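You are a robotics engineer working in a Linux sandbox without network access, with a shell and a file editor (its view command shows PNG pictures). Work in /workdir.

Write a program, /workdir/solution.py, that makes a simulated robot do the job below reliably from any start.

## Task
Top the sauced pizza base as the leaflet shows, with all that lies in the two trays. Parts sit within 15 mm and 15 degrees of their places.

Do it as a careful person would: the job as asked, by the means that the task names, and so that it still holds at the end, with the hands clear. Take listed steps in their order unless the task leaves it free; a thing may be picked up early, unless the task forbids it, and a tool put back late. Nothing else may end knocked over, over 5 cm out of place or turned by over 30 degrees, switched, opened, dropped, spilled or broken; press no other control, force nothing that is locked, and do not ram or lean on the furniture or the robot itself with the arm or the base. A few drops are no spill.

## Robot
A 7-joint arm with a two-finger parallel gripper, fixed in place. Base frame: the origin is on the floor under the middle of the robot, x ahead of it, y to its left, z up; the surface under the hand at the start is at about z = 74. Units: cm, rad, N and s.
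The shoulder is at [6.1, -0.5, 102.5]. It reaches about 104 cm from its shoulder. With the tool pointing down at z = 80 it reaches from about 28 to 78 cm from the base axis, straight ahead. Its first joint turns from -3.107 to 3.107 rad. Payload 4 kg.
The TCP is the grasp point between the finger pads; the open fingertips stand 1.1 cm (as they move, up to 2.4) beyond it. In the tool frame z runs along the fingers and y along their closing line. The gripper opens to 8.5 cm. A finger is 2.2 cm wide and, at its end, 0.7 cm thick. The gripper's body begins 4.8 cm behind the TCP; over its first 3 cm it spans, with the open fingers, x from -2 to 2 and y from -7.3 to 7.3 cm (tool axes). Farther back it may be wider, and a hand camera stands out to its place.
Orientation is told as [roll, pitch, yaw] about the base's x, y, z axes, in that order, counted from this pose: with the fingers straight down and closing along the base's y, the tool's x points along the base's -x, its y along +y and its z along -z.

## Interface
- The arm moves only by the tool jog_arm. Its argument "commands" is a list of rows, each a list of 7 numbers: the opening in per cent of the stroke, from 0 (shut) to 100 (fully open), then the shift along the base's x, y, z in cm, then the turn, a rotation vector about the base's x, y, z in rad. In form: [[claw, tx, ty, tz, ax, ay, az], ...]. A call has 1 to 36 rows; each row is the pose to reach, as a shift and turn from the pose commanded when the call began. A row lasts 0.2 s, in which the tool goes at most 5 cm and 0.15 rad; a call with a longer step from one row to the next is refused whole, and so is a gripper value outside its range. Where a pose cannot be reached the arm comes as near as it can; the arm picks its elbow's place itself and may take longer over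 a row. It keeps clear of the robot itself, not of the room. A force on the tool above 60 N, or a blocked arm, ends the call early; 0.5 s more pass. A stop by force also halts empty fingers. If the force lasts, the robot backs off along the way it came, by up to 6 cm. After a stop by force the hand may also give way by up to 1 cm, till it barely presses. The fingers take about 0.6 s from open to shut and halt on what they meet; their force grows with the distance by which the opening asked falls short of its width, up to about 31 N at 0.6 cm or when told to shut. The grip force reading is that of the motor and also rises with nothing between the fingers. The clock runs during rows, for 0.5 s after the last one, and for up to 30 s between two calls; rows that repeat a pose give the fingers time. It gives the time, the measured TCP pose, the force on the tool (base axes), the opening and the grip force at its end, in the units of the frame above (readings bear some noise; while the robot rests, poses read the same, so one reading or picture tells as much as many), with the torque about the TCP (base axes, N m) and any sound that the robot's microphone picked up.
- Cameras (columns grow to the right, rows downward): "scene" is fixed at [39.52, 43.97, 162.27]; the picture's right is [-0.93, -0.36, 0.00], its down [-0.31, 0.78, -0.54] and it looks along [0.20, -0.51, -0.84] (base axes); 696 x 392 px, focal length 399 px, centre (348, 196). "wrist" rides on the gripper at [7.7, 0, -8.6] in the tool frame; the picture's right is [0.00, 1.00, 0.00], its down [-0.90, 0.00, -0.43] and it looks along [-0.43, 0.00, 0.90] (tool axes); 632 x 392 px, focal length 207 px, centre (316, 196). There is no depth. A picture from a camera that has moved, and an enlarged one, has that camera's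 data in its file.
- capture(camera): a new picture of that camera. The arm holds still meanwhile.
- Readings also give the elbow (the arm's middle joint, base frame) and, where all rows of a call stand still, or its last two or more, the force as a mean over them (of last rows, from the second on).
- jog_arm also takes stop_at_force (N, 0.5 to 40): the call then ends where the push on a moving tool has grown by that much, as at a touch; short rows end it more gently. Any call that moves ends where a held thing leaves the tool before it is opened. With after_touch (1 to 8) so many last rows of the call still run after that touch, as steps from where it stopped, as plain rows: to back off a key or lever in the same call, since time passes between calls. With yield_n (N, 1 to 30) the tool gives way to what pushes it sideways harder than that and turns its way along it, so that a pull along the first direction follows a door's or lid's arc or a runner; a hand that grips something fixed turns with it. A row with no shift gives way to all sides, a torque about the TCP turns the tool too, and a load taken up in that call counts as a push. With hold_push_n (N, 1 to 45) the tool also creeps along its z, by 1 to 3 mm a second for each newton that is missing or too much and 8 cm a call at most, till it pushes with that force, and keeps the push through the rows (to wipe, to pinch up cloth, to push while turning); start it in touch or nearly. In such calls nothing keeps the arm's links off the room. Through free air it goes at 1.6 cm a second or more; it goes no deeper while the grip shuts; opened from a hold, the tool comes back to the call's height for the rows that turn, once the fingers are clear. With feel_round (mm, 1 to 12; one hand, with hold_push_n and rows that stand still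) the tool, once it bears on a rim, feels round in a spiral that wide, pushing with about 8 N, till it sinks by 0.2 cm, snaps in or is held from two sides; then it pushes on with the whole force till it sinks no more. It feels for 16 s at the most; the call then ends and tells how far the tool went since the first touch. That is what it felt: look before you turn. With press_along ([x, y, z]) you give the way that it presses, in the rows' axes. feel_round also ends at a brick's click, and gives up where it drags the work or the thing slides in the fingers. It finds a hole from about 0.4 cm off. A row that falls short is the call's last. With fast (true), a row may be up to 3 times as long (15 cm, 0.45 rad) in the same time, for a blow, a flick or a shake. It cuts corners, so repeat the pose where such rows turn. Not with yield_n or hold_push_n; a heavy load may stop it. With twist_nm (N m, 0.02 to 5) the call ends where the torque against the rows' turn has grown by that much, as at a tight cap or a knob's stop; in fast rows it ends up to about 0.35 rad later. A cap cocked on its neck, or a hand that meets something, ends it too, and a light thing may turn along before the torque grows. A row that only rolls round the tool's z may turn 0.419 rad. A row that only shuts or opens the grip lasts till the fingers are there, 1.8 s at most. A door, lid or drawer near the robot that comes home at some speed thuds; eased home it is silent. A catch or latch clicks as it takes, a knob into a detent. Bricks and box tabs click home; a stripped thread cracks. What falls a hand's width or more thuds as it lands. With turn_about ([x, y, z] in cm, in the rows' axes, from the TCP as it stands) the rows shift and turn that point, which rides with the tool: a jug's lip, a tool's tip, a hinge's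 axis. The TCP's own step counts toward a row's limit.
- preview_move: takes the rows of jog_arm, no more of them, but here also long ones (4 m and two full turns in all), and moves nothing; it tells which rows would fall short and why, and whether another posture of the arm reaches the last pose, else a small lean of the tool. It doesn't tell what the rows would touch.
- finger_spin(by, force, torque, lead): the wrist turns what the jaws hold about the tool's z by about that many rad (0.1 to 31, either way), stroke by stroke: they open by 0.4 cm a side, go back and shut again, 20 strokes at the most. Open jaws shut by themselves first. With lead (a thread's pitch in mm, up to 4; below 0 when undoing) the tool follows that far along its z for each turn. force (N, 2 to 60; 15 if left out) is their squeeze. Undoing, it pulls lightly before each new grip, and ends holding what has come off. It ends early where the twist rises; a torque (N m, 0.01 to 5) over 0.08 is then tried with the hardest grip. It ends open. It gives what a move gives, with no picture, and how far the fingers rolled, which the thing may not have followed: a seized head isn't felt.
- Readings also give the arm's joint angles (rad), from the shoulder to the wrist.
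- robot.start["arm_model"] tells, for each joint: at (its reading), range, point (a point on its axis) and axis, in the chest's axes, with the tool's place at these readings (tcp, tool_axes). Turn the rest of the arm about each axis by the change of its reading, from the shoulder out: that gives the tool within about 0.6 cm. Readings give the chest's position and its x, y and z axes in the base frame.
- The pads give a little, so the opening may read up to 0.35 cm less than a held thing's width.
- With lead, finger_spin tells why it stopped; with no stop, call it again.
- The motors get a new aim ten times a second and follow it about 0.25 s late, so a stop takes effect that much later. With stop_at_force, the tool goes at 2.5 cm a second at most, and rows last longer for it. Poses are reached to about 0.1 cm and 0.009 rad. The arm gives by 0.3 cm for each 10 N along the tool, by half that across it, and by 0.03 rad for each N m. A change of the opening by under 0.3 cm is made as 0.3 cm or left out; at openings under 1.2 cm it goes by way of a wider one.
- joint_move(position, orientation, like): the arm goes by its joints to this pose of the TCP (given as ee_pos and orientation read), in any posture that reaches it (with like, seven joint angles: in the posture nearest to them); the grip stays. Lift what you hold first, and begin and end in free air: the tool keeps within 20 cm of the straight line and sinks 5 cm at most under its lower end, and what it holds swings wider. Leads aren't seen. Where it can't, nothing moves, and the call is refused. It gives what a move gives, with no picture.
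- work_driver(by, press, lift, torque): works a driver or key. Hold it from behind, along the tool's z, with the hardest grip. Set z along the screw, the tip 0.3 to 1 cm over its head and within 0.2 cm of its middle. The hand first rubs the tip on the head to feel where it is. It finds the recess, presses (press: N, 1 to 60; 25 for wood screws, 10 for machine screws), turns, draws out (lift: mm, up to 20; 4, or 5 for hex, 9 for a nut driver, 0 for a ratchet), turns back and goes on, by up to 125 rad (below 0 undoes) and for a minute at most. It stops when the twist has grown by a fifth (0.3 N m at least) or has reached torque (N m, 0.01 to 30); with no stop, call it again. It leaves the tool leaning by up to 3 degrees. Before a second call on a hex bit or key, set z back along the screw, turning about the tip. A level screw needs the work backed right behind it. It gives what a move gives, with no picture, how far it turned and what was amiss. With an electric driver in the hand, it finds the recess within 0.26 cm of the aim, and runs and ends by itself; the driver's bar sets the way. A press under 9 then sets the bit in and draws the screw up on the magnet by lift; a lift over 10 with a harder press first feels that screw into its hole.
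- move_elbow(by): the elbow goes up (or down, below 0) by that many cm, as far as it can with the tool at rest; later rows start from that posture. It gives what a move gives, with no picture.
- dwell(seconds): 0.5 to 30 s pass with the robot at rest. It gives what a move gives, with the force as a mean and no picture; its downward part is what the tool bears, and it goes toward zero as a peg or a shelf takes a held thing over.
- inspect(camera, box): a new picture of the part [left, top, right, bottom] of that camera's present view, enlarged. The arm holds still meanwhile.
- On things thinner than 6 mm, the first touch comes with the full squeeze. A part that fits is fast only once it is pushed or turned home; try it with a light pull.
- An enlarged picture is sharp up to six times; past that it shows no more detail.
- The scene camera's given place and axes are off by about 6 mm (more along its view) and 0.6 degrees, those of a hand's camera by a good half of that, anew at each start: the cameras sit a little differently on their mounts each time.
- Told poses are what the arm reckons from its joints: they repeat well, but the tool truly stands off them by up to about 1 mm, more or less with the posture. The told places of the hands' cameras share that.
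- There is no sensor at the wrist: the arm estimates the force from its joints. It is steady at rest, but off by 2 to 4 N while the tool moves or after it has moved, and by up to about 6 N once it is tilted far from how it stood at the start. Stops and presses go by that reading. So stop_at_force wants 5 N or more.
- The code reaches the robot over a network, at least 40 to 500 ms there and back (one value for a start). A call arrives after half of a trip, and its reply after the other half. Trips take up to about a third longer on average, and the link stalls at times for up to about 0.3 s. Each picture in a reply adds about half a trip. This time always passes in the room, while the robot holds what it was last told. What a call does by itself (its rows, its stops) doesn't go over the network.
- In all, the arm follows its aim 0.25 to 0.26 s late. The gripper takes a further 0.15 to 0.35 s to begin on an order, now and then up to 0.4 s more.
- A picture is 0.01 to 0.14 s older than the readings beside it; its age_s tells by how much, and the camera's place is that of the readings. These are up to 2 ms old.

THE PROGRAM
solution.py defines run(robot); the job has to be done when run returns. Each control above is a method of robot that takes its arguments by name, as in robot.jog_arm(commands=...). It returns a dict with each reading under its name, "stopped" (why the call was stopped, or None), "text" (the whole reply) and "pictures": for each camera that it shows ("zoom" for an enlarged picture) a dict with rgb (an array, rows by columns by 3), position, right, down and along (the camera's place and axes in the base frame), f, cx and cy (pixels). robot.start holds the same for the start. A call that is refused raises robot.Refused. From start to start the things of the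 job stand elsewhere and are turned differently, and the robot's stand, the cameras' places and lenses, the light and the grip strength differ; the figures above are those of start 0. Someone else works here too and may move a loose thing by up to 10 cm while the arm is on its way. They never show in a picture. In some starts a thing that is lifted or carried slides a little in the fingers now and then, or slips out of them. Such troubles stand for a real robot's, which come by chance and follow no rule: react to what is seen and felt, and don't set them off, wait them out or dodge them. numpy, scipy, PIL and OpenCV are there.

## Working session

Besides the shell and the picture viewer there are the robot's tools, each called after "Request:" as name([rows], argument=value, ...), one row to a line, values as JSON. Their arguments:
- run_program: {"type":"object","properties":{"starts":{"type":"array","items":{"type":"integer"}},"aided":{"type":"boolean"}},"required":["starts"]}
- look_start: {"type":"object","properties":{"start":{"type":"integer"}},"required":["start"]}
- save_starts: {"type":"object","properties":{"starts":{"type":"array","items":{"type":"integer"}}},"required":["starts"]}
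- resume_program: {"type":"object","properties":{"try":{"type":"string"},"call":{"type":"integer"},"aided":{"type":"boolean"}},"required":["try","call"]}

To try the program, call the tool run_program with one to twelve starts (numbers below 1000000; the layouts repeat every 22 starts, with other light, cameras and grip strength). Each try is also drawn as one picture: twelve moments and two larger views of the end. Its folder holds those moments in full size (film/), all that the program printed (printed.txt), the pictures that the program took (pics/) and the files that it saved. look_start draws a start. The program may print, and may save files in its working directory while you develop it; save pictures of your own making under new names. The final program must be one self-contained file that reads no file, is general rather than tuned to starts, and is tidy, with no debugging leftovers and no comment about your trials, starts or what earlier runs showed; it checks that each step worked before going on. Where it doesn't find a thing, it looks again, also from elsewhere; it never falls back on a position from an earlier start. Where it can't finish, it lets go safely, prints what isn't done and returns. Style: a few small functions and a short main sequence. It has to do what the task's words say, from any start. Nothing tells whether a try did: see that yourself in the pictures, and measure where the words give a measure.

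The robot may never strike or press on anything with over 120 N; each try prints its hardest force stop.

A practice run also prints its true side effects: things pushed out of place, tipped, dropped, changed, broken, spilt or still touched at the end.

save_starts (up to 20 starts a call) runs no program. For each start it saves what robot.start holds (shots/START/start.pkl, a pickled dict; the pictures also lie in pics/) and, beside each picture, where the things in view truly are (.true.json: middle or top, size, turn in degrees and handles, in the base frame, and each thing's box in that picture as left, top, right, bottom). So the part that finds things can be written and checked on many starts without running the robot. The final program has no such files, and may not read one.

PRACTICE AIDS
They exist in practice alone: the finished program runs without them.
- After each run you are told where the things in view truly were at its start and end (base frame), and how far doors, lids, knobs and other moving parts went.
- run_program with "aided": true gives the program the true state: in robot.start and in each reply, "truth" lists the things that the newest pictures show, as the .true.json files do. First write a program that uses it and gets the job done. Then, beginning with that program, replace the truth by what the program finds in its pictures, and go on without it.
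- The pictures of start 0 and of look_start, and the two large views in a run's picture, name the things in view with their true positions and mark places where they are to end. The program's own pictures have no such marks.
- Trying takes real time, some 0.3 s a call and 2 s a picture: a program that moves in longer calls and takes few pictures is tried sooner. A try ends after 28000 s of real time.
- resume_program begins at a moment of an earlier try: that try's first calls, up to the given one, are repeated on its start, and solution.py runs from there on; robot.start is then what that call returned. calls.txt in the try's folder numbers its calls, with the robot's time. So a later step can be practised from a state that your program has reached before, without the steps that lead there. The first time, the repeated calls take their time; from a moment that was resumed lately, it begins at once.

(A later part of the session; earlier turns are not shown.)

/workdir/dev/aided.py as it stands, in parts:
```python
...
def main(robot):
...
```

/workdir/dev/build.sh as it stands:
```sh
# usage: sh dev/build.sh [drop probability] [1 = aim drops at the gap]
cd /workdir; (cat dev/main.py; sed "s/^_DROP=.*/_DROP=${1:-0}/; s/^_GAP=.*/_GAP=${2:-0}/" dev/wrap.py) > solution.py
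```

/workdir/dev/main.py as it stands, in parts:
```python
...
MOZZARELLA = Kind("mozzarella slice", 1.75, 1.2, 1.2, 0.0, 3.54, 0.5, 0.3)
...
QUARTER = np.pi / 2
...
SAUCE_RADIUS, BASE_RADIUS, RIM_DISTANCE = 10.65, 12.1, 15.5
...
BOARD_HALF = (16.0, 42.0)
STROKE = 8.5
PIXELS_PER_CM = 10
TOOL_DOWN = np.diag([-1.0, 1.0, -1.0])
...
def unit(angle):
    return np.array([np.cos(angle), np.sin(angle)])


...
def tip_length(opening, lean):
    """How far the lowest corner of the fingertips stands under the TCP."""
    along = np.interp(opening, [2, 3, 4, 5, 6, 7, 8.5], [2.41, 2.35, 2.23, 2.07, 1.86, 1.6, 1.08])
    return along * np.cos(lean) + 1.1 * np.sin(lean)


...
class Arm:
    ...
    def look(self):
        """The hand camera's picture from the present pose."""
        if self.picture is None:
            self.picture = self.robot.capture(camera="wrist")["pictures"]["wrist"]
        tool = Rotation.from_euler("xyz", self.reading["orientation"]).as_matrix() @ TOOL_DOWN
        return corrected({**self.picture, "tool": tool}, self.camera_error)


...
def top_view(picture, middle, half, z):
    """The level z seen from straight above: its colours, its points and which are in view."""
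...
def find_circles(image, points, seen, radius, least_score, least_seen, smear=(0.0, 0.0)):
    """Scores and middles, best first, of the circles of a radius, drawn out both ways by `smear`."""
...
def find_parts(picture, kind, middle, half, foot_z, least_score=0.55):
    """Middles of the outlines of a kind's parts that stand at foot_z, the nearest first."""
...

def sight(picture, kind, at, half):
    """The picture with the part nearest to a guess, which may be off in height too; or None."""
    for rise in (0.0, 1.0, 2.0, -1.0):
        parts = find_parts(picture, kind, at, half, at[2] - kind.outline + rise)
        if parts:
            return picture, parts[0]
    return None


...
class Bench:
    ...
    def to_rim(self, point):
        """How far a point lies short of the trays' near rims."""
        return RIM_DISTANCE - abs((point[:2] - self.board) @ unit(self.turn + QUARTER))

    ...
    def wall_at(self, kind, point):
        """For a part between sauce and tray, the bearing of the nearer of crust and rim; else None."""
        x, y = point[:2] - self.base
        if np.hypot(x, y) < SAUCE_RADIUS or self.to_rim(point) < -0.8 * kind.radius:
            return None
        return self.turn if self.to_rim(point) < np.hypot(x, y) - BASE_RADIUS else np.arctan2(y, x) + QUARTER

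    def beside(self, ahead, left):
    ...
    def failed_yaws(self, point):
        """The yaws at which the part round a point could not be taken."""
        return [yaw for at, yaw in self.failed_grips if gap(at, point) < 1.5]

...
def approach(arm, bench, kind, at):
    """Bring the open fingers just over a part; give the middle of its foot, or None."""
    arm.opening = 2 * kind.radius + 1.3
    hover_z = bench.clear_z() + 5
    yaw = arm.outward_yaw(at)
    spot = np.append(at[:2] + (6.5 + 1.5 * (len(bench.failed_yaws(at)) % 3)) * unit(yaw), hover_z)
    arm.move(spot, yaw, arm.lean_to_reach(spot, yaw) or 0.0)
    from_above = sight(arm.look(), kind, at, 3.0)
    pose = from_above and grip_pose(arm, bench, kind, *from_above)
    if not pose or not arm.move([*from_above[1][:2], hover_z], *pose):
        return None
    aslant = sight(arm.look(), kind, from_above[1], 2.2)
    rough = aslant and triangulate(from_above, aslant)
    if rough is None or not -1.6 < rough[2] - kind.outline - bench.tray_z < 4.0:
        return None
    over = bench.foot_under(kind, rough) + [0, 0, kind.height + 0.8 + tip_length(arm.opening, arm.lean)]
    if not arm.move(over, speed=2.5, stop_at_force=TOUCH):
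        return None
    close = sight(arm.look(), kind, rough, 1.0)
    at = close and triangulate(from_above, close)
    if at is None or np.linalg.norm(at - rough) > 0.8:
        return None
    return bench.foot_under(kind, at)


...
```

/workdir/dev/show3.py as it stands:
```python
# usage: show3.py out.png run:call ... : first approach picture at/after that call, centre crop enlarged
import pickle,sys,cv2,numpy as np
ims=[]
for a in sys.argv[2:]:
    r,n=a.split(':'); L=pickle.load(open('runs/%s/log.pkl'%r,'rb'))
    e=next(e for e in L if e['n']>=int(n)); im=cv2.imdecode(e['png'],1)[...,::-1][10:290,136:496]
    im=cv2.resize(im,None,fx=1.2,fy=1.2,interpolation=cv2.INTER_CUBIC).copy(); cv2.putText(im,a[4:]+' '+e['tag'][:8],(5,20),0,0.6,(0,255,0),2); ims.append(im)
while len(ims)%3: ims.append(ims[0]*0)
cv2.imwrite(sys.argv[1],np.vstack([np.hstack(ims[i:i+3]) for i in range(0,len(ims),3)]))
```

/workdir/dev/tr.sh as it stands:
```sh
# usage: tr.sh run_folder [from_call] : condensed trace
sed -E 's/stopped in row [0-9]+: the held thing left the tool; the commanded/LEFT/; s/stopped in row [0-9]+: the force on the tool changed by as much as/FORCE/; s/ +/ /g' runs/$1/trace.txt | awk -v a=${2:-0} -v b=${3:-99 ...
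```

```bash
cd /workdir; for s in 11 13 14 15; do echo "== $s"; sh dev/tr.sh 031_start$s | grep -v "^is_seated.*True" | grep -A7 INJECT | tail -42; sh dev/tr.sh 031_start$s | tail -12; done
```

```text
== 11
approach#98 tom [63.88 19.12 76.92] -> [63.85 19.01 75.92] yaw 248 lean 0 true [-0.05 0.09 -0.92] tilt 22
grip#103 True tom ask 4.95 w 5.00 F [0.6, 0.2, 0.8] z 78.26
holds#110 looked 5.0 [0.2, 0.1, 0.5] true [-0.03 0.09 -1.02] tilt 22
approach#121 tom [49.62 28.25 76.92] -> [49.61 28.24 75.92] yaw 223 lean 0 true [-0.01 -0.04 -0.12] tilt 0
grip#132 True tom ask 4.91 w 4.92 F [1.0, 0.9, 0.9] z 78.25
approach#150 tom [58.05 36.81 76.92] -> [58.03 36.85 75.92] yaw 265 lean 0 true [-0.03 -0.05 -0.12] tilt 0
--
 INJECT#224 at 0.21
holds#226 EMPTY looked 3.44 [0.9, 1.2, 0.0] true [ 0.75 -20.92 -4.12] tilt 171
approach#236 moz [58.98 -7.71 77.12] -> [58.96 -7.82 75.92] yaw 91 lean 0 true [-0.06 0.12 -0.62] tilt 171
grip#245 True moz ask 3.52 w 3.55 F [1.3, 0.7, 0.0] z 78.48
approach#263 moz [ 50.06 -14.06 77.12] -> [ 50.04 -14.03 75.92] yaw 127 lean 0 true [-0.04 -0.07 -0.12] tilt 0
grip#274 True moz ask 3.48 w 3.48 F [0.7, 1.3, 0.6] z 78.41
 INJECT#278 at 0.42
holds#280 EMPTY looked 3.48 [0.8, 1.0, 0.0] true [-0.07 7.36 -2.22] tilt 180
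approach#290 moz [53.05 -7.46 77.12] -> [52.98 -7.51 75.52] yaw 91 lean 0 true [-0.08 -0.09 -0.12] tilt 180
grip#297 True moz ask 3.52 w 3.51 F [0.5, 0.9, 0.3] z 78.31
approach#315 moz [ 58.07 -20.5 77.12] -> [ 58.02 -20.42 75.92] yaw 158 lean 0 true [-0.02 -0.08 -0.12] tilt 0
grip#330 True moz ask 3.46 w 3.48 F [1.2, 1.5, 1.4] z 78.40
approach#348 moz [ 50.08 -20.47 77.12] -> [ 50.05 -20.45 75.92] yaw 155 lean 0 true [-0.05 -0.05 -0.12] tilt 0
grip#367 True moz ask 3.42 w 3.44 F [1.1, 1.2, 1.3] z 78.41
--
 INJECT#402 at 0.79
holds#406 EMPTY looked 3.48 [0.1, 0.0, 0.1] true [-2.37 -6.46 -4.42] tilt 8
approach#416 moz [55.91 -7.67 77.12] -> [55.88 -7.66 75.92] yaw 91 lean 0 true [-0.08 0.06 -0.62] tilt 8
grip#433 True moz ask 3.42 w 3.44 F [1.7, 1.3, 1.7] z 78.36
approach#451 sau [ 66.1 -14.42 77.57] -> [ 66.01 -14.08 75.92] yaw 226 lean 0 true [-0.01 -0.02 -0.12] tilt 0
grip#458 True sau ask 3.06 w 3.03 F [0.6, 1.0, 0.2] z 78.82
 INJECT#462 at 0.21
holds#466 EMPTY looked 3.03 [0.2, 0.0, 0.1] true [ 10.89 -17.01 -5.72] tilt 0
approach#476 sau [ 66.18 -20.94 77.57] -> [ 66.06 -20.46 75.92] yaw 196 lean 0 true [-0.06 -0.04 -0.12] tilt 0
grip#495 True sau ask 3.00 w 3.03 F [0.8, 1.2, 1.0] z 78.89
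approach#513 sau [ 65.88 -24.98 77.57] -> [ 66.07 -26.86 75.92] yaw 136 lean 0 true [-0.07 -0.04 -0.12] tilt 0
grip#542 True sau ask 2.88 w 2.96 F [0.7, 0.7, 0.2] z 78.92
holds#549 looked 2.96 [0.1, 0.2, 0.2] true [ 0. 0.09 -0.12] tilt 0
approach#564 sau [ 58.03 -26.84 77.57] -> [ 57.99 -26.85 75.92] yaw 152 lean 0 true [ 0.01 -0.05 -0.12] tilt 0
--
 INJECT#583 at 0.64
holds#585 EMPTY looked 2.96 [0.9, 1.0, 0.0] true [ 2.94 -8.47 -5.52] tilt 46
approach#595 sau [66.72 -7.8 77.57] -> [66.77 -7.96 75.92] yaw 92 lean 0 true [ 0.03 -0.04 -1.32] tilt 46
grip#604 True sau ask 3.06 w 3.11 F [0.4, 0.9, 0.7] z 78.85
find_loose#636 NONE sausage ball
approach#513 sau [ 65.88 -24.98 77.57] -> [ 66.07 -26.86 75.92] yaw 136 lean 0 true [-0.07 -0.04 -0.12] tilt 0
grip#542 True sau ask 2.88 w 2.96 F [0.7, 0.7, 0.2] z 78.92
holds#549 looked 2.96 [0.1, 0.2, 0.2] true [ 0. 0.09 -0.12] tilt 0
is_seated#554 True sau base [58.19 6.1 ] true [-0.01 0.16 -0.12] tilt 0 t=1018
approach#564 sau [ 58.03 -26.84 77.57] -> [ 57.99 -26.85 75.92] yaw 152 lean 0 true [ 0.01 -0.05 -0.12] tilt 0
grip#579 True sau ask 2.98 w 3.00 F [0.5, 1.1, 1.2] z 78.88
 INJECT#583 at 0.64
holds#585 EMPTY looked 2.96 [0.9, 1.0, 0.0] true [ 2.94 -8.47 -5.52] tilt 46
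approach#595 sau [66.72 -7.8 77.57] -> [66.77 -7.96 75.92] yaw 92 lean 0 true [ 0.03 -0.04 -1.32] tilt 46
grip#604 True sau ask 3.06 w 3.11 F [0.4, 0.9, 0.7] z 78.85
is_seated#616 True sau base [58.2 6.07] true [-0.07 0.07 -0.92] tilt 46 t=1133
find_loose#636 NONE sausage ball
== 13
 INJECT#100 at 0.41
holds#104 EMPTY looked 4.97 [0.1, 0.1, 0.1] true [ 7.29 0.16 -2.8 ] tilt 0
approach#114 tom [50.42 23.56 76.8 ] -> [50.12 23.69 75.8 ] yaw 124 lean 0 true [-0.02 0.31 -0.4 ] tilt 0
grip#119 True tom ask 4.95 w 5.04 F [2.0, 2.7, 2.1] z 78.57
holds#123 EMPTY looked 4.97 [0.1, 0.0, 0.1] true [-0.02 0.11 -3.9 ] tilt 0
approach#133 tom [50.32 23.38 76.8 ] -> [50.01 23.58 75.4 ] yaw 124 lean 0 true [0.09 0.22 0. ] tilt 0
grip#138 True tom ask 4.93 w 5.00 F [2.9, 2.3, 2.4] z 78.58
holds#142 EMPTY looked 4.91 [0.1, 0.1, 0.0] true [-0.11 0.02 -3.9 ] tilt 0
--
 INJECT#205 at 0.48
holds#207 EMPTY looked 4.91 [1.7, 1.7, 0.0] true [-7.11 0.09 -2.8 ] tilt 0
approach#217 tom [61.17 28.25 76.8 ] -> [61.12 28.21 76.27] yaw 273 lean 0 true [-0.02 0.09 -0.67] tilt 10
grip#222 True tom ask 4.95 w 4.97 F [1.4, 0.8, 1.2] z 78.58
approach#240 tom [49.05 41.07 76.8 ] -> [48.92 41.1 75.8 ] yaw 224 lean 0 true [0.08 0.2 0. ] tilt 0
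grip#245 True tom ask 4.95 w 5.00 F [0.7, 0.8, 1.1] z 78.10
approach#263 moz [57.96 -9.13 77. ] -> [57.91 -9.16 75.8 ] yaw 226 lean 0 true [0.09 0.06 0. ] tilt 0
grip#280 True moz ask 3.42 w 3.44 F [0.9, 1.2, 0.9] z 78.34
--
 INJECT#315 at 0.43
holds#319 EMPTY looked 3.44 [0.1, 0.1, 0.0] true [-0.05 7.21 -2.1 ] tilt 0
approach#329 moz [51.27 -1.68 77. ] -> [50.95 -1.86 75.4 ] yaw 268 lean 0 true [0.15 0.06 0. ] tilt 0
grip#354 True moz ask 3.38 w 3.40 F [1.3, 1.0, 1.3] z 78.12
 INJECT#358 at 0.14
holds#360 EMPTY looked 3.37 [0.8, 1.0, 0.0] true [-0.05 7.21 -2.1 ] tilt 0
approach#370 moz [46.24 -3.01 77. ] -> None yaw 92 lean 0 true [ 0.06 0.01 -2. ] tilt 24
approach#380 moz [46.25 -3.03 77. ] -> None yaw 92 lean 0 true [ 0.05 0.03 -2. ] tilt 24
approach#390 moz [46.27 -3.03 77. ] -> None yaw 92 lean 0 true [ 0.03 0.03 -2. ] tilt 24
approach#400 moz [46.24 -3.06 77. ] -> None yaw 92 lean 0 true [ 0.06 0.06 -2. ] tilt 24
approach#410 moz [46.25 -3.01 77. ] -> None yaw 117 lean 0 true [ 0.05 0.01 -2. ] tilt 24
approach#420 moz [46.25 -3. 77. ] -> [46.2 -2.91 75.8 ] yaw 247 lean 0 true [ 0.1 -0.09 -0.8 ] tilt 24
holds#319 EMPTY looked 3.44 [0.1, 0.1, 0.0] true [-0.05 7.21 -2.1 ] tilt 0
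approach#329 moz [51.27 -1.68 77. ] -> [50.95 -1.86 75.4 ] yaw 268 lean 0 true [0.15 0.06 0. ] tilt 0
grip#354 True moz ask 3.38 w 3.40 F [1.3, 1.0, 1.3] z 78.12
 INJECT#358 at 0.14
holds#360 EMPTY looked 3.37 [0.8, 1.0, 0.0] true [-0.05 7.21 -2.1 ] tilt 0
approach#370 moz [46.24 -3.01 77. ] -> None yaw 92 lean 0 true [ 0.06 0.01 -2. ] tilt 24
approach#380 moz [46.25 -3.03 77. ] -> None yaw 92 lean 0 true [ 0.05 0.03 -2. ] tilt 24
approach#390 moz [46.27 -3.03 77. ] -> None yaw 92 lean 0 true [ 0.03 0.03 -2. ] tilt 24
approach#400 moz [46.24 -3.06 77. ] -> None yaw 92 lean 0 true [ 0.06 0.06 -2. ] tilt 24
approach#410 moz [46.25 -3.01 77. ] -> None yaw 117 lean 0 true [ 0.05 0.01 -2. ] tilt 24
approach#420 moz [46.25 -3. 77. ] -> [46.2 -2.91 75.8 ] yaw 247 lean 0 true [ 0.1 -0.09 -0.8 ] tilt 24
 stop#422 FORCE [46.25, -2.94, 78.69] w 4.75 0.0 F [-0.2, 2.1, 0.2]
== 14
 INJECT#228 at 0.54
holds#232 EMPTY looked 3.48 [0.1, 0.2, 0.2] true [ 7.16 0.07 -2.22] tilt 0
approach#242 moz [58.33 -2.24 77.12] -> [58.11 -2.58 75.52] yaw 88 lean 0 true [ 0.09 0.08 -0.12] tilt 180
grip#255 True moz ask 3.50 w 3.55 F [0.4, 0.5, 0.8] z 78.25
approach#273 moz [ 55.08 -15.15 77.12] -> [ 54.9 -15.37 75.92] yaw 163 lean 0 true [ 0.1 -0.13 -0.12] tilt 0
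grip#284 True moz ask 3.48 w 3.48 F [0.7, 0.4, 0.5] z 78.39
approach#302 moz [ 55.01 -21.6 77.12] -> [ 54.9 -21.74 75.92] yaw 141 lean 0 true [ 0.1 -0.16 -0.12] tilt 0
grip#311 True moz ask 3.50 w 3.51 F [0.4, 0.9, 0.5] z 78.38
--
 INJECT#346 at 0.36
holds#348 EMPTY looked 3.04 [0.8, 0.2, 0.0] true [ 15.47 -17.99 -6.52] tilt 107
approach#358 sau [ 70.96 -15.66 77.57] -> [ 70.91 -15.45 75.92] yaw 212 lean 0 true [ 0.09 -0.05 -0.12] tilt 0
grip#385 True sau ask 2.86 w 2.89 F [0.6, 0.5, 0.9] z 78.86
approach#407 sau [ 62.94 -21.7 77.57] -> [ 62.88 -21.82 75.92] yaw 159 lean 0 true [ 0.12 -0.08 -0.12] tilt 0
grip#420 True sau ask 3.02 w 3.04 F [0.3, 0.6, 0.8] z 78.87
 INJECT#424 at 0.48
holds#428 EMPTY looked 3.04 [0.1, 0.1, 0.0] true [11.31 0.11 -3.62] tilt 0
approach#438 sau [ 61.75 -18.45 77.57] -> [ 61.78 -18.26 75.92] yaw 217 lean 0 true [ 0.12 -0.04 -0.12] tilt 0
grip#455 True sau ask 2.98 w 3.04 F [1.1, 1.3, 1.0] z 78.87
approach#473 sau [ 70.72 -19.66 77.57] -> [ 70.85 -21.81 75.92] yaw 162 lean 0 true [ 0.15 -0.09 -0.12] tilt 0
grip#484 True sau ask 3.02 w 3.04 F [1.2, 0.8, 0.6] z 78.85
find_loose#516 NONE sausage ball
is_seated#397 True sau base [63.18 11.17] true [-0. 0.04 -0.12] tilt 0 t=602
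approach#407 sau [ 62.94 -21.7 77.57] -> [ 62.88 -21.82 75.92] yaw 159 lean 0 true [ 0.12 -0.08 -0.12] tilt 0
grip#420 True sau ask 3.02 w 3.04 F [0.3, 0.6, 0.8] z 78.87
 INJECT#424 at 0.48
holds#428 EMPTY looked 3.04 [0.1, 0.1, 0.0] true [11.31 0.11 -3.62] tilt 0
approach#438 sau [ 61.75 -18.45 77.57] -> [ 61.78 -18.26 75.92] yaw 217 lean 0 true [ 0.12 -0.04 -0.12] tilt 0
grip#455 True sau ask 2.98 w 3.04 F [1.1, 1.3, 1.0] z 78.87
is_seated#467 True sau base [63.14 11.19] true [ 0.05 -0.01 -0.12] tilt 0 t=706
approach#473 sau [ 70.72 -19.66 77.57] -> [ 70.85 -21.81 75.92] yaw 162 lean 0 true [ 0.15 -0.09 -0.12] tilt 0
grip#484 True sau ask 3.02 w 3.04 F [1.2, 0.8, 0.6] z 78.85
is_seated#496 True sau base [63.15 11.25] true [ 0.06 0.08 -0.12] tilt 0 t=750
find_loose#516 NONE sausage ball
== 15
approach#75 tom [62.88 24. 76.8 ] -> [62.91 23.84 76.23] yaw 248 lean 0 true [ 0.09 0.06 -1.23] tilt 25
grip#86 True tom ask 4.91 w 4.93 F [1.3, 0.5, 0.6] z 78.56
approach#104 tom [49.55 33.18 76.8 ] -> [49.48 33.18 75.8 ] yaw 223 lean 0 true [0.12 0.02 0. ] tilt 0
grip#111 True tom ask 4.93 w 4.93 F [1.1, 1.0, 1.4] z 78.14
 INJECT#115 at 0.44
holds#117 EMPTY looked 4.93 [1.1, 1.0, 0.0] true [ 7.25 0.08 -2.8 ] tilt 0
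approach#127 tom [50.36 23.53 76.8 ] -> [50.08 23.72 75.4 ] yaw 124 lean 0 true [0.12 0.08 0. ] tilt 0
grip#132 True tom ask 4.95 w 5.04 F [2.9, 3.1, 2.6] z 78.55
holds#136 EMPTY looked 4.97 [0.1, 0.0, 0.1] true [ 0.02 0.08 -3.9 ] tilt 0
approach#146 tom [50.34 23.52 76.8 ] -> [50.02 23.73 75.4 ] yaw 124 lean 0 true [0.08 0.07 0. ] tilt 0
grip#151 True tom ask 4.93 w 5.00 F [3.2, 3.1, 3.2] z 78.55
holds#155 EMPTY looked 4.93 [0.1, 0.0, 0.1] true [-0.32 -0.23 -3.9 ] tilt 0
--
 INJECT#224 at 0.50
holds#226 EMPTY looked 4.87 [0.6, 1.1, 0.0] true [-7.16 0.04 -2.8 ] tilt 0
approach#236 tom [60.46 28.23 76.8 ] -> [60.4 28.25 76.31] yaw 268 lean 0 true [ 0.1 -0.05 -0.71] tilt 10
grip#243 True tom ask 4.93 w 4.93 F [1.0, 1.0, 1.1] z 78.64
approach#261 tom [48.98 41.07 76.8 ] -> [48.86 41.12 75.8 ] yaw 239 lean 0 true [0.14 0.08 0. ] tilt 0
grip#266 True tom ask 4.95 w 4.93 F [0.6, 0.6, 0.6] z 78.10
approach#284 moz [57.91 -8.93 77. ] -> [57.89 -8.96 75.8 ] yaw 246 lean 0 true [ 0.11 -0.14 0. ] tilt 0
grip#301 True moz ask 3.46 w 3.46 F [1.5, 1.1, 0.9] z 78.37
--
 INJECT#386 at 0.39
holds#390 EMPTY looked 3.53 [0.2, 0.1, 0.0] true [-7.17 0.05 -2.1 ] tilt 0
approach#400 moz [54.84 -6.89 77. ] -> [54.87 -6.92 75.8 ] yaw 93 lean 0 true [ 0.03 -0.08 0. ] tilt 0
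grip#415 True moz ask 3.44 w 3.43 F [1.0, 1.4, 1.0] z 78.35
approach#433 moz [ 49.89 -21.74 77. ] -> [ 49.89 -21.68 75.8 ] yaw 144 lean 0 true [ 0.11 -0.22 0. ] tilt 0
grip#444 True moz ask 3.48 w 3.46 F [1.3, 1.2, 0.6] z 78.32
 INJECT#448 at 0.75
holds#452 EMPTY looked 3.46 [0.1, 0.0, 0.1] true [-1.01 -6.92 -4.3 ] tilt 25
approach#462 moz [57.04 -3. 77. ] -> [57.03 -3. 75.4 ] yaw 92 lean 0 true [ 0.07 -0.1 -0.1 ] tilt 25
grip#473 True moz ask 3.50 w 3.53 F [0.6, 0.9, 0.8] z 78.18
approach#491 sau [65.89 -9.11 77.45] -> [65.86 -9.01 75.8 ] yaw 217 lean 0 true [ 0.14 -0.09 0. ] tilt 0
grip#512 True sau ask 2.94 w 2.90 F [0.7, 0.6, 0.8] z 78.76
 INJECT#516 at 0.37
holds#518 EMPTY looked 2.9 [0.4, 1.0, 0.0] true [13.04 -7.42 -6.5 ] tilt 46
approach#528 sau [ 65.89 -15.74 77.45] -> [ 65.88 -15.4 75.8 ] yaw 211 lean 0 true [ 0.12 -0.1 0. ] tilt 0
grip#557 True sau ask 2.86 w 2.87 F [1.3, 1.5, 1.4] z 78.75
approach#575 sau [ 57.68 -22.22 77.45] -> [ 57.86 -21.74 75.8 ] yaw 158 lean 0 true [ 0.14 -0.16 0. ] tilt 0
grip#590 True sau ask 3.00 w 3.04 F [0.6, 1.1, 0.7] z 78.76
approach#608 sau [ 65.92 -22.19 77.45] -> [ 65.92 -21.76 75.8 ] yaw 176 lean 0 true [ 0.08 -0.14 0. ] tilt 0
grip#637 True sau ask 2.88 w 2.97 F [0.5, 1.1, 0.5] z 78.73
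holds#518 EMPTY looked 2.9 [0.4, 1.0, 0.0] true [13.04 -7.42 -6.5 ] tilt 46
approach#528 sau [ 65.89 -15.74 77.45] -> [ 65.88 -15.4 75.8 ] yaw 211 lean 0 true [ 0.12 -0.1 0. ] tilt 0
grip#557 True sau ask 2.86 w 2.87 F [1.3, 1.5, 1.4] z 78.75
is_seated#569 True sau base [58.1 11.07] true [ 0.15 -0.03 0. ] tilt 0 t=868
approach#575 sau [ 57.68 -22.22 77.45] -> [ 57.86 -21.74 75.8 ] yaw 158 lean 0 true [ 0.14 -0.16 0. ] tilt 0
grip#590 True sau ask 3.00 w 3.04 F [0.6, 1.1, 0.7] z 78.76
is_seated#602 True sau base [58.08 11.06] true [0.18 0.09 0. ] tilt 0 t=919
approach#608 sau [ 65.92 -22.19 77.45] -> [ 65.92 -21.76 75.8 ] yaw 176 lean 0 true [ 0.08 -0.14 0. ] tilt 0
grip#637 True sau ask 2.88 w 2.97 F [0.5, 1.1, 0.5] z 78.73
holds#641 looked 2.97 [0.1, 0.2, 0.0] true [ 0.08 -0.04 0. ] tilt 0
is_seated#650 True sau base [58.14 11.09] true [-0.01 -0.04 0. ] tilt 0 t=985
find_loose#671 NONE sausage ball
```

```bash
cd /workdir; python dev/show3.py dev/t.png 031_start13:364 031_start13:366 031_start13:368 031_start13:370 031_start13:110 031_start13:114; python - <<'EOF'
import pickle,cv2,numpy as np,sys
sys.path.insert(0,'dev'); from main import *
np.set_printoptions(precision=2,suppress=True)
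L=pickle.load(open('runs/031_start13/log.pkl','rb'))
E=[e for e in L if 362<=e['n']<=372]
for e in E:
    p={**e['pic'],'rgb':cv2.imdecode(e['png'],1)}
    print(e['n'],e['tag'],e['ee'],e['ang'])
    at=np.array([46.25,-3.02,77.0])
    for rise in (0,1,2,-1): print('  ',rise,find_parts(p,MOZZARELLA,at,2.2,75.8+rise,0.3), [(round(float(s),2),a) for s,a in find_circles(*top_view(p,at,5,77+rise),1.75,0.3,0.85)[:2]])
print([t for t in E[-1]['truth'] if 'mozz' in t['name']][:2])
EOF
```

```text
364 look_down/find_loose [53.72 11.24 95.8 ] [0.   0.   3.14]
   0 [array([46.25, -3.01, 77.  ])] [(0.81, array([46.25, -3.01, 77.  ])), (0.32, array([50.66, -1.79, 77.  ]))]
   1 [array([46.77, -2.5 , 78.  ])] [(0.82, array([46.77, -2.5 , 78.  ]))]
   2 [array([47.28, -1.97, 79.  ])] [(0.79, array([47.28, -1.97, 79.  ]))]
   -1 [array([45.71, -3.52, 76.  ])] [(0.75, array([45.71, -3.52, 76.  ])), (0.35, array([50.26, -2.26, 76.  ]))]
366 approach/g [39.76 -2.61 84.6 ] [0.   0.   3.08]
   0 [array([46.27, -2.94, 77.  ])] [(0.74, array([46.27, -2.94, 77.  ])), (0.43, array([46.05, -6.65, 77.  ]))]
   1 [array([46.43, -2.85, 78.  ])] [(0.62, array([46.43, -2.85, 78.  ])), (0.4, array([46.22, -6.57, 78.  ]))]
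   2 [array([46.6 , -2.92, 79.  ])] [(0.52, array([46.6 , -2.92, 79.  ])), (0.38, array([49.89, -2.53, 79.  ]))]
   -1 [array([46.17, -2.98, 76.  ])] [(0.86, array([46.17, -2.98, 76.  ])), (0.43, array([45.87, -6.74, 76.  ]))]
368 approach/g [46.27 -2.93 84.6 ] [0.  0.  1.6]
   0 [array([46.44, -3.18, 77.  ])] [(0.5, array([46.44, -3.18, 77.  ])), (0.48, array([46.13, -6.9 , 77.  ]))]
   1 [array([46.38, -3.86, 78.  ])] [(0.45, array([46.38, -3.86, 78.  ])), (0.41, array([50.01, -3.64, 78.  ]))]
   2 [array([46.39, -3.15, 79.  ]), array([46.31, -4.41, 79.  ])] [(0.49, array([46.31, -4.41, 79.  ])), (0.44, array([49.93, -4.09, 79.  ]))]
   -1 [array([46.34, -2.48, 76.  ])] [(0.6, array([46.34, -2.48, 76.  ])), (0.48, array([46.06, -6.59, 76.  ]))]
370 approach/g [46.31 -2.94 79.9 ] [0.  0.  1.6]
   0 [array([46.37, -3.41, 77.  ])] [(0.5, array([46.27, -6.93, 77.  ])), (0.37, array([46.37, -3.41, 77.  ]))]
   1 [array([46.4 , -4.16, 78.  ])] [(0.43, array([46.4 , -7.37, 78.  ])), (0.42, array([46.4 , -4.16, 78.  ]))]
   2 [array([46.69, -3.52, 79.  ]), array([46.44, -4.86, 79.  ]), array([45.55, -1.2 , 79.  ])] [(0.4, array([45.55, -1.2 , 79.  ])), (0.39, array([46.44, -4.86, 79.  ]))]
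   -1 [array([46.3 , -1.79, 76.  ])] [(0.52, array([46.17, -6.66, 76.  ])), (0.36, array([46.3 , -1.79, 76.  ]))]
[{'name': 'mozzarella slice', 'centre': [46.3, -3.0, 76.6], 'size': [3.6, 3.6, 1.2], 'yaw': -54.0, 'tilt': 24, 'foot_top_z': [75.0, 78.2]}, {'name': 'mozzarella slice', 'centre': [50.0, -15.5, 76.4], 'size': [3.6, 3.6, 1.2], 'yaw': -90.0, 'tilt': 0, 'foot_top_z': [75.8, 77.0]}]
```

View /workdir/dev/t.png

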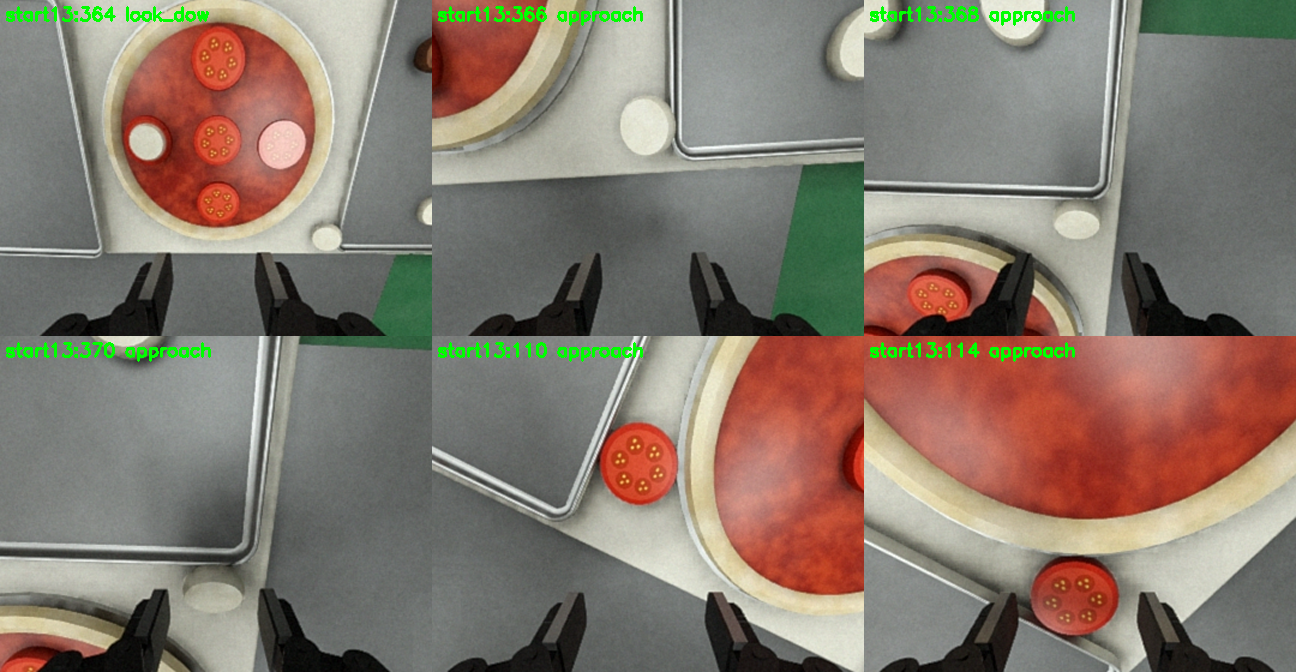

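View /workdir/runs/031_start15/film.png

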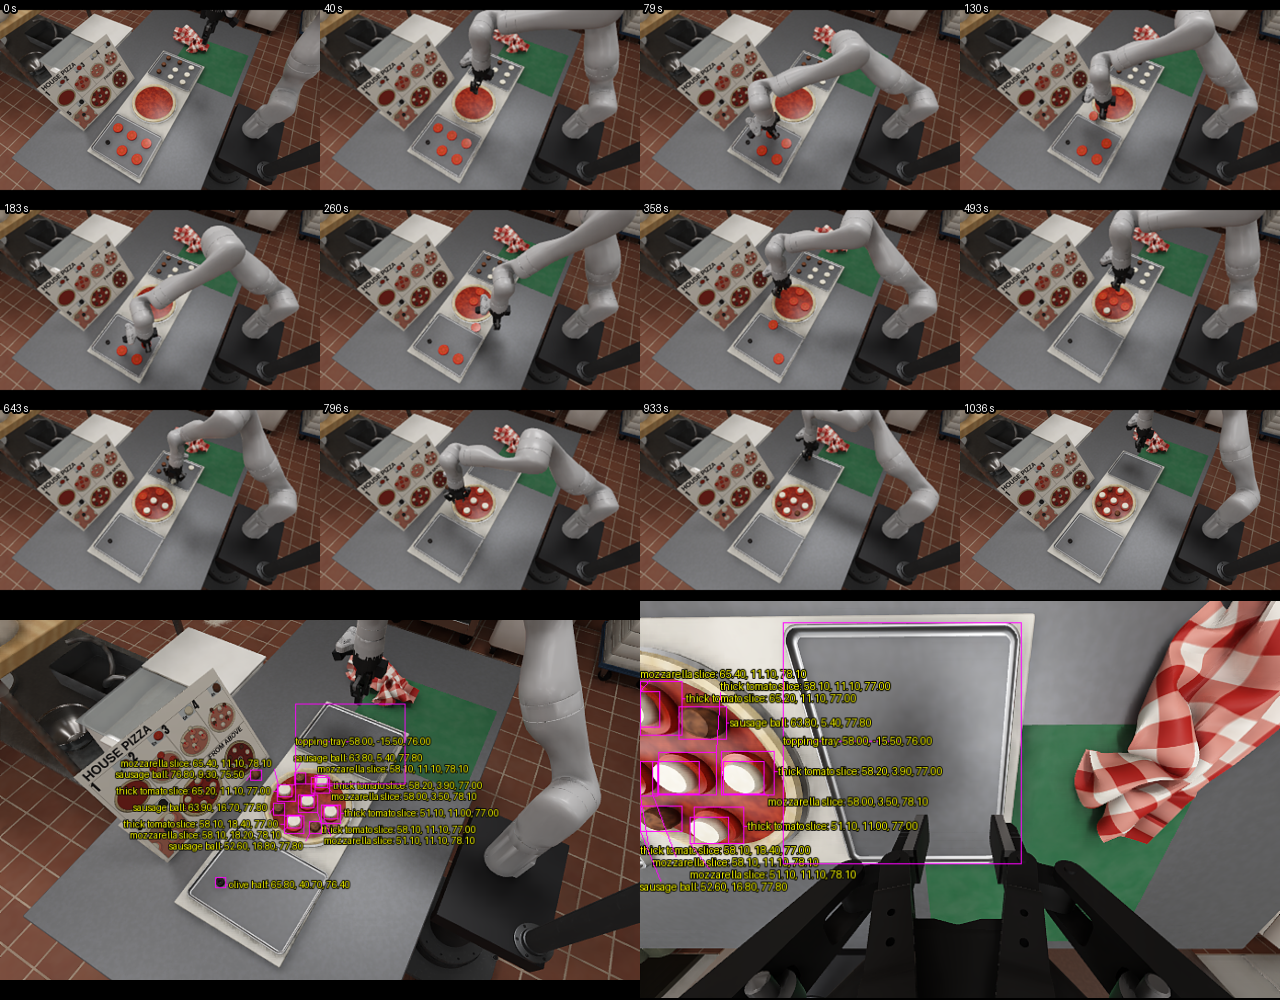

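```bash
cd /workdir; python - <<'EOF'
import json,glob,collections
for s in (0,3,7,11,14,15,18):
    names={}
    for f in glob.glob('shots/%d/pics/*.true.json'%s):
        T=json.load(open(f)); T=T['things'] if isinstance(T,dict) else T
        for t in T:
            if not any(k in t['name'] for k in ('tomato s','mozz','sausage','olive h')): names[(t['name'],tuple(t.get('centre',[])))]=t.get('size')
    print(s,[(k[0],list(k[1]),v) for k,v in names.items()])
EOF
grep -l "EMPTY" runs/0{1,2}*/trace.txt 2>/dev/null | head -30
```

```text
0 [('sauced pizza base', [63.0, -4.0, 76.5], [24.2, 24.2, 1.4])]
3 [('topping tray', [58.0, -10.5, 76.0], [22.0, 28.0, 1.2])]
7 [('topping tray', [58.0, 27.5, 76.0], [22.0, 28.0, 1.2])]
11 [('sauced pizza base', [58.0, 6.0, 76.5], [24.2, 24.2, 1.4])]
14 [('topping tray', [63.0, 37.5, 76.0], [22.0, 28.0, 1.2])]
15 [('topping tray', [58.0, -15.5, 76.0], [22.0, 28.0, 1.2])]
18 [('topping tray', [63.0, 27.5, 76.0], [22.0, 28.0, 1.2])]
runs/011_start0/trace.txt
runs/013_start3/trace.txt
runs/013_start6/trace.txt
runs/013_start7/trace.txt
runs/029_start10/trace.txt
runs/029_start46/trace.txt
runs/029_start5/trace.txt
runs/029_start7/trace.txt
```

```bash
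cd /workdir; python - <<'EOF'
p='dev/main.py'; s=open(p).read()
def rep(a,b):
    global s
    assert s.count(a)==1,(a,s.count(a)); s=s.replace(a,b)
rep('''        """For a part between sauce and tray, the bearing of the nearer of crust and rim; else None."""
        x, y = point[:2] - self.base
        if np.hypot(x, y) < SAUCE_RADIUS or self.to_rim(point) < -0.8 * kind.radius:
            return None
        return self.turn if self.to_rim(point) < np.hypot(x, y) - BASE_RADIUS else np.arctan2(y, x) + QUARTER
''','''        """For a part between sauce and tray, the bearing that keeps off both crust and rim; else None."""
        x, y = point[:2] - self.base
        if np.hypot(x, y) < SAUCE_RADIUS or self.to_rim(point) < -0.8 * kind.radius:
            return None
        by_rim, by_crust = np.maximum(np.array([self.to_rim(point), np.hypot(x, y) - BASE_RADIUS]) - HALF_FINGER, 0.01)
        tangent = (np.arctan2(y, x) - self.turn) % np.pi - QUARTER
        return self.turn + tangent * by_rim / (by_rim + by_crust)
''')
rep('''STROKE = 8.5
''','''STROKE, HALF_FINGER = 8.5, 1.1
''')
rep("along * np.cos(lean) + 1.1 * np.sin(lean)","along * np.cos(lean) + HALF_FINGER * np.sin(lean)")
rep('''def sight(picture, kind, at, half):''','''def sight(picture, kind, at, half, least_score):''')
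rep('''at[2] - kind.outline + rise)
''','''at[2] - kind.outline + rise, least_score)
''')
rep('''    spot = np.append(at[:2] + (6.5 + 1.5 * (len(bench.failed_yaws(at)) % 3)) * unit(yaw), hover_z)
''','''    failures = len(bench.failed_yaws(at))
    least_score = 0.55 - 0.12 * min(failures, 2)
    spot = np.append(at[:2] + (6.5 + 1.5 * (failures % 3)) * unit(yaw), hover_z)
''')
rep("sight(arm.look(), kind, at, 3.0)","sight(arm.look(), kind, at, 3.0, least_score)")
rep("sight(arm.look(), kind, from_above[1], 2.2)","sight(arm.look(), kind, from_above[1], 2.2, least_score)")
rep("sight(arm.look(), kind, rough, 1.0)","sight(arm.look(), kind, rough, 1.0, least_score)")
open(p,'w').write(s)
EOF
for r in 011_start0 013_start3 013_start6 013_start7 029_start10 029_start46 029_start5 029_start7; do echo == $r; sh dev/tr.sh $r | grep -B2 -A1 EMPTY | head -12; done
sh dev/build.sh 0
```

```text
== 011_start0
 stop#312 LEFT [71.16, 26.67, 78.2] w 1.96 2.3 F [-0.3, 0.0, 3.1]
 grip#313 1.96/2.3 > 1.64/0.0
holds#314 EMPTY 1.64 0.0 
approach#323 oli [71.11 25.43 76.53] -> [71.25 26.74 75.24] yaw 203 lean 2 true [0.15 0.16 0.56] tilt 0
 grip#327 1.64/0.8 > 1.64/0.5
holds#328 EMPTY 1.64 0.1 
approach#337 oli [71.11 25.49 76.53] -> [71.22 26.72 75.24] yaw 203 lean 2 true [0.18 0.18 0.56] tilt 0
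 grip#341 1.68/1.3 > 1.68/0.7
holds#342 EMPTY 1.64 0.1 
approach#351 oli [71.11 25.45 76.53] -> [71.23 26.71 75.17] yaw 203 lean 2 true [0.17 0.19 0.63] tilt 0
== 013_start3
holds#89 4.64 1.5 true [-0.03 -0.1 -0.17] tilt 0
 stop#90 LEFT [61.55, 32.03, 81.69] w 4.56 0.0 F [-0.9, -0.7, 0.2]
holds#91 EMPTY 4.56 0.0 true [-0.85 4.57 -3.57] tilt 0
is_seated#99 False tom base [58.11 16.12] true [-7.21 -0.04 -0.07] tilt 0 t=166
== 013_start6
approach#278 oli [66.33 26.02 76.01] -> [66.35 26.75 77.11] yaw 244 lean 0 true [ 0.05 0.05 -1.31] tilt 0
 grip#282 1.68/0.1 > 1.68/0.1
holds#283 EMPTY 1.68 0.1 
approach#292 oli [66.24 26.02 76.01] -> [66.34 26.75 77.13] yaw 244 lean 0 true [ 0.06 0.05 -1.33] tilt 0
 grip#296 1.68/0.0 > 1.68/0.0
holds#297 EMPTY 1.68 0.1 
approach#306 oli [66.3 26.02 76.01] -> [66.36 26.77 77.14] yaw 244 lean 0 true [ 0.04 0.03 -1.34] tilt 0
 grip#310 1.68/0.2 > 1.68/0.1
holds#311 EMPTY 1.68 0.0 
approach#320 oli [66.26 26.02 76.01] -> [66.36 26.77 77.22] yaw 244 lean 0 true [ 0.04 0.03 -1.42] tilt 0
 grip#324 1.68/0.1 > 1.68/0.0
holds#325 EMPTY 1.68 0.0 
== 013_start7
 stop#146 LEFT [50.07, -19.12, 78.55] w 3.44 2.3 F [-1.1, 1.0, 1.6]
 grip#147 3.44/2.3 > 3.08/0.0
holds#148 EMPTY 3.08 0.0 
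approach#157 moz [ 50.27 -19.03 77.03] -> [ 50.26 -19.18 75.83] yaw 127 lean 0 true [-0.16 0.08 -0.03] tilt 0
 grip#161 3.08/0.2 > 3.08/0.0
holds#162 EMPTY 3.08 0.0 
approach#171 moz [ 50.33 -18.99 77.03] -> [ 50.31 -19.13 75.83] yaw 127 lean 0 true [-0.21 0.13 -0.03] tilt 0
 grip#175 3.08/0.2 > 3.08/0.3
holds#176 EMPTY 3.08 0.5 
approach#185 moz [ 51.16 -17.88 77.03] -> None yaw 99 lean 0 true [-0.16 -0.02 -1.23] tilt 0
== 029_start10
approach#196 tom [54.49 31.78 76.85] -> [54.45 31.81 75.85] yaw 244 lean 0 true [ 0.15 -0.01 -0.05] tilt 0
grip#207 True tom ask 4.98 w 5.00 F [1.1, 0.8, 0.8] z 78.19
holds#209 EMPTY looked 4.96 [0.8, 0.8, 0.0] true [ 0.05 -0.01 -3.55] tilt 0
approach#219 tom [54.39 31.81 76.85] -> [54.37 31.8 75.85] yaw 274 lean 0 true [ 0.13 -0. -0.05] tilt 0
== 029_start46
grip#141 True tom ask 4.96 w 4.96 F [0.4, 1.6, 1.2] z 78.18
holds#145 looked 4.96 [0.1, 0.1, 0.0] true [-0.02 0.02 -3.56] tilt 0
holds#147 EMPTY looked 4.93 [0.1, 0.0, 0.0] true [ 7.3 0.12 -2.86] tilt 0
approach#157 tom [49.53 18.17 76.86] -> [49.47 18.17 75.86] yaw 223 lean 0 true [ 0.03 0.03 -0.06] tilt 0
grip#170 True tom ask 4.96 w 4.99 F [1.0, 1.2, 1.2] z 78.22
holds#174 looked 4.93 [0.1, 0.0, 0.1] true [ 0.03 0.03 -3.56] tilt 0
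holds#176 EMPTY looked 4.93 [0.0, 0.1, 0.0] true [ 7.3 0.12 -2.86] tilt 0
approach#186 tom [49.51 18.16 76.86] -> [49.45 18.17 75.86] yaw 223 lean 0 true [ 0.05 0.03 -0.06] tilt 0
== 029_start5
approach#187 tom [49.64 41.64 76.87] -> [49.54 41.74 75.87] yaw 244 lean 0 true [ 0.06 0.06 -0.07] tilt 0
grip#198 True tom ask 4.98 w 5.00 F [1.1, 0.3, 1.4] z 78.21
holds#202 EMPTY looked 4.96 [0.2, 0.1, 0.0] true [ 0.06 -0.04 -3.57] tilt 0
approach#212 tom [49.61 41.51 76.87] -> [49.56 41.63 75.87] yaw 274 lean 0 true [ 0.04 0.07 -0.07] tilt 0
== 029_start7
grip#124 True tom ask 4.98 w 4.96 F [1.0, 1.2, 1.1] z 78.22
holds#128 looked 4.96 [0.1, 0.0, 0.1] true [ 0.08 -0.01 -3.55] tilt 0
holds#132 EMPTY looked 4.96 [0.1, 0.1, 0.2] true [ 7.21 -0.02 -2.85] tilt 0
approach#142 tom [49.72 23.08 76.85] -> [49.76 23.07 75.85] yaw 218 lean 0 true [-0.06 0.03 -0.05] tilt 0
```

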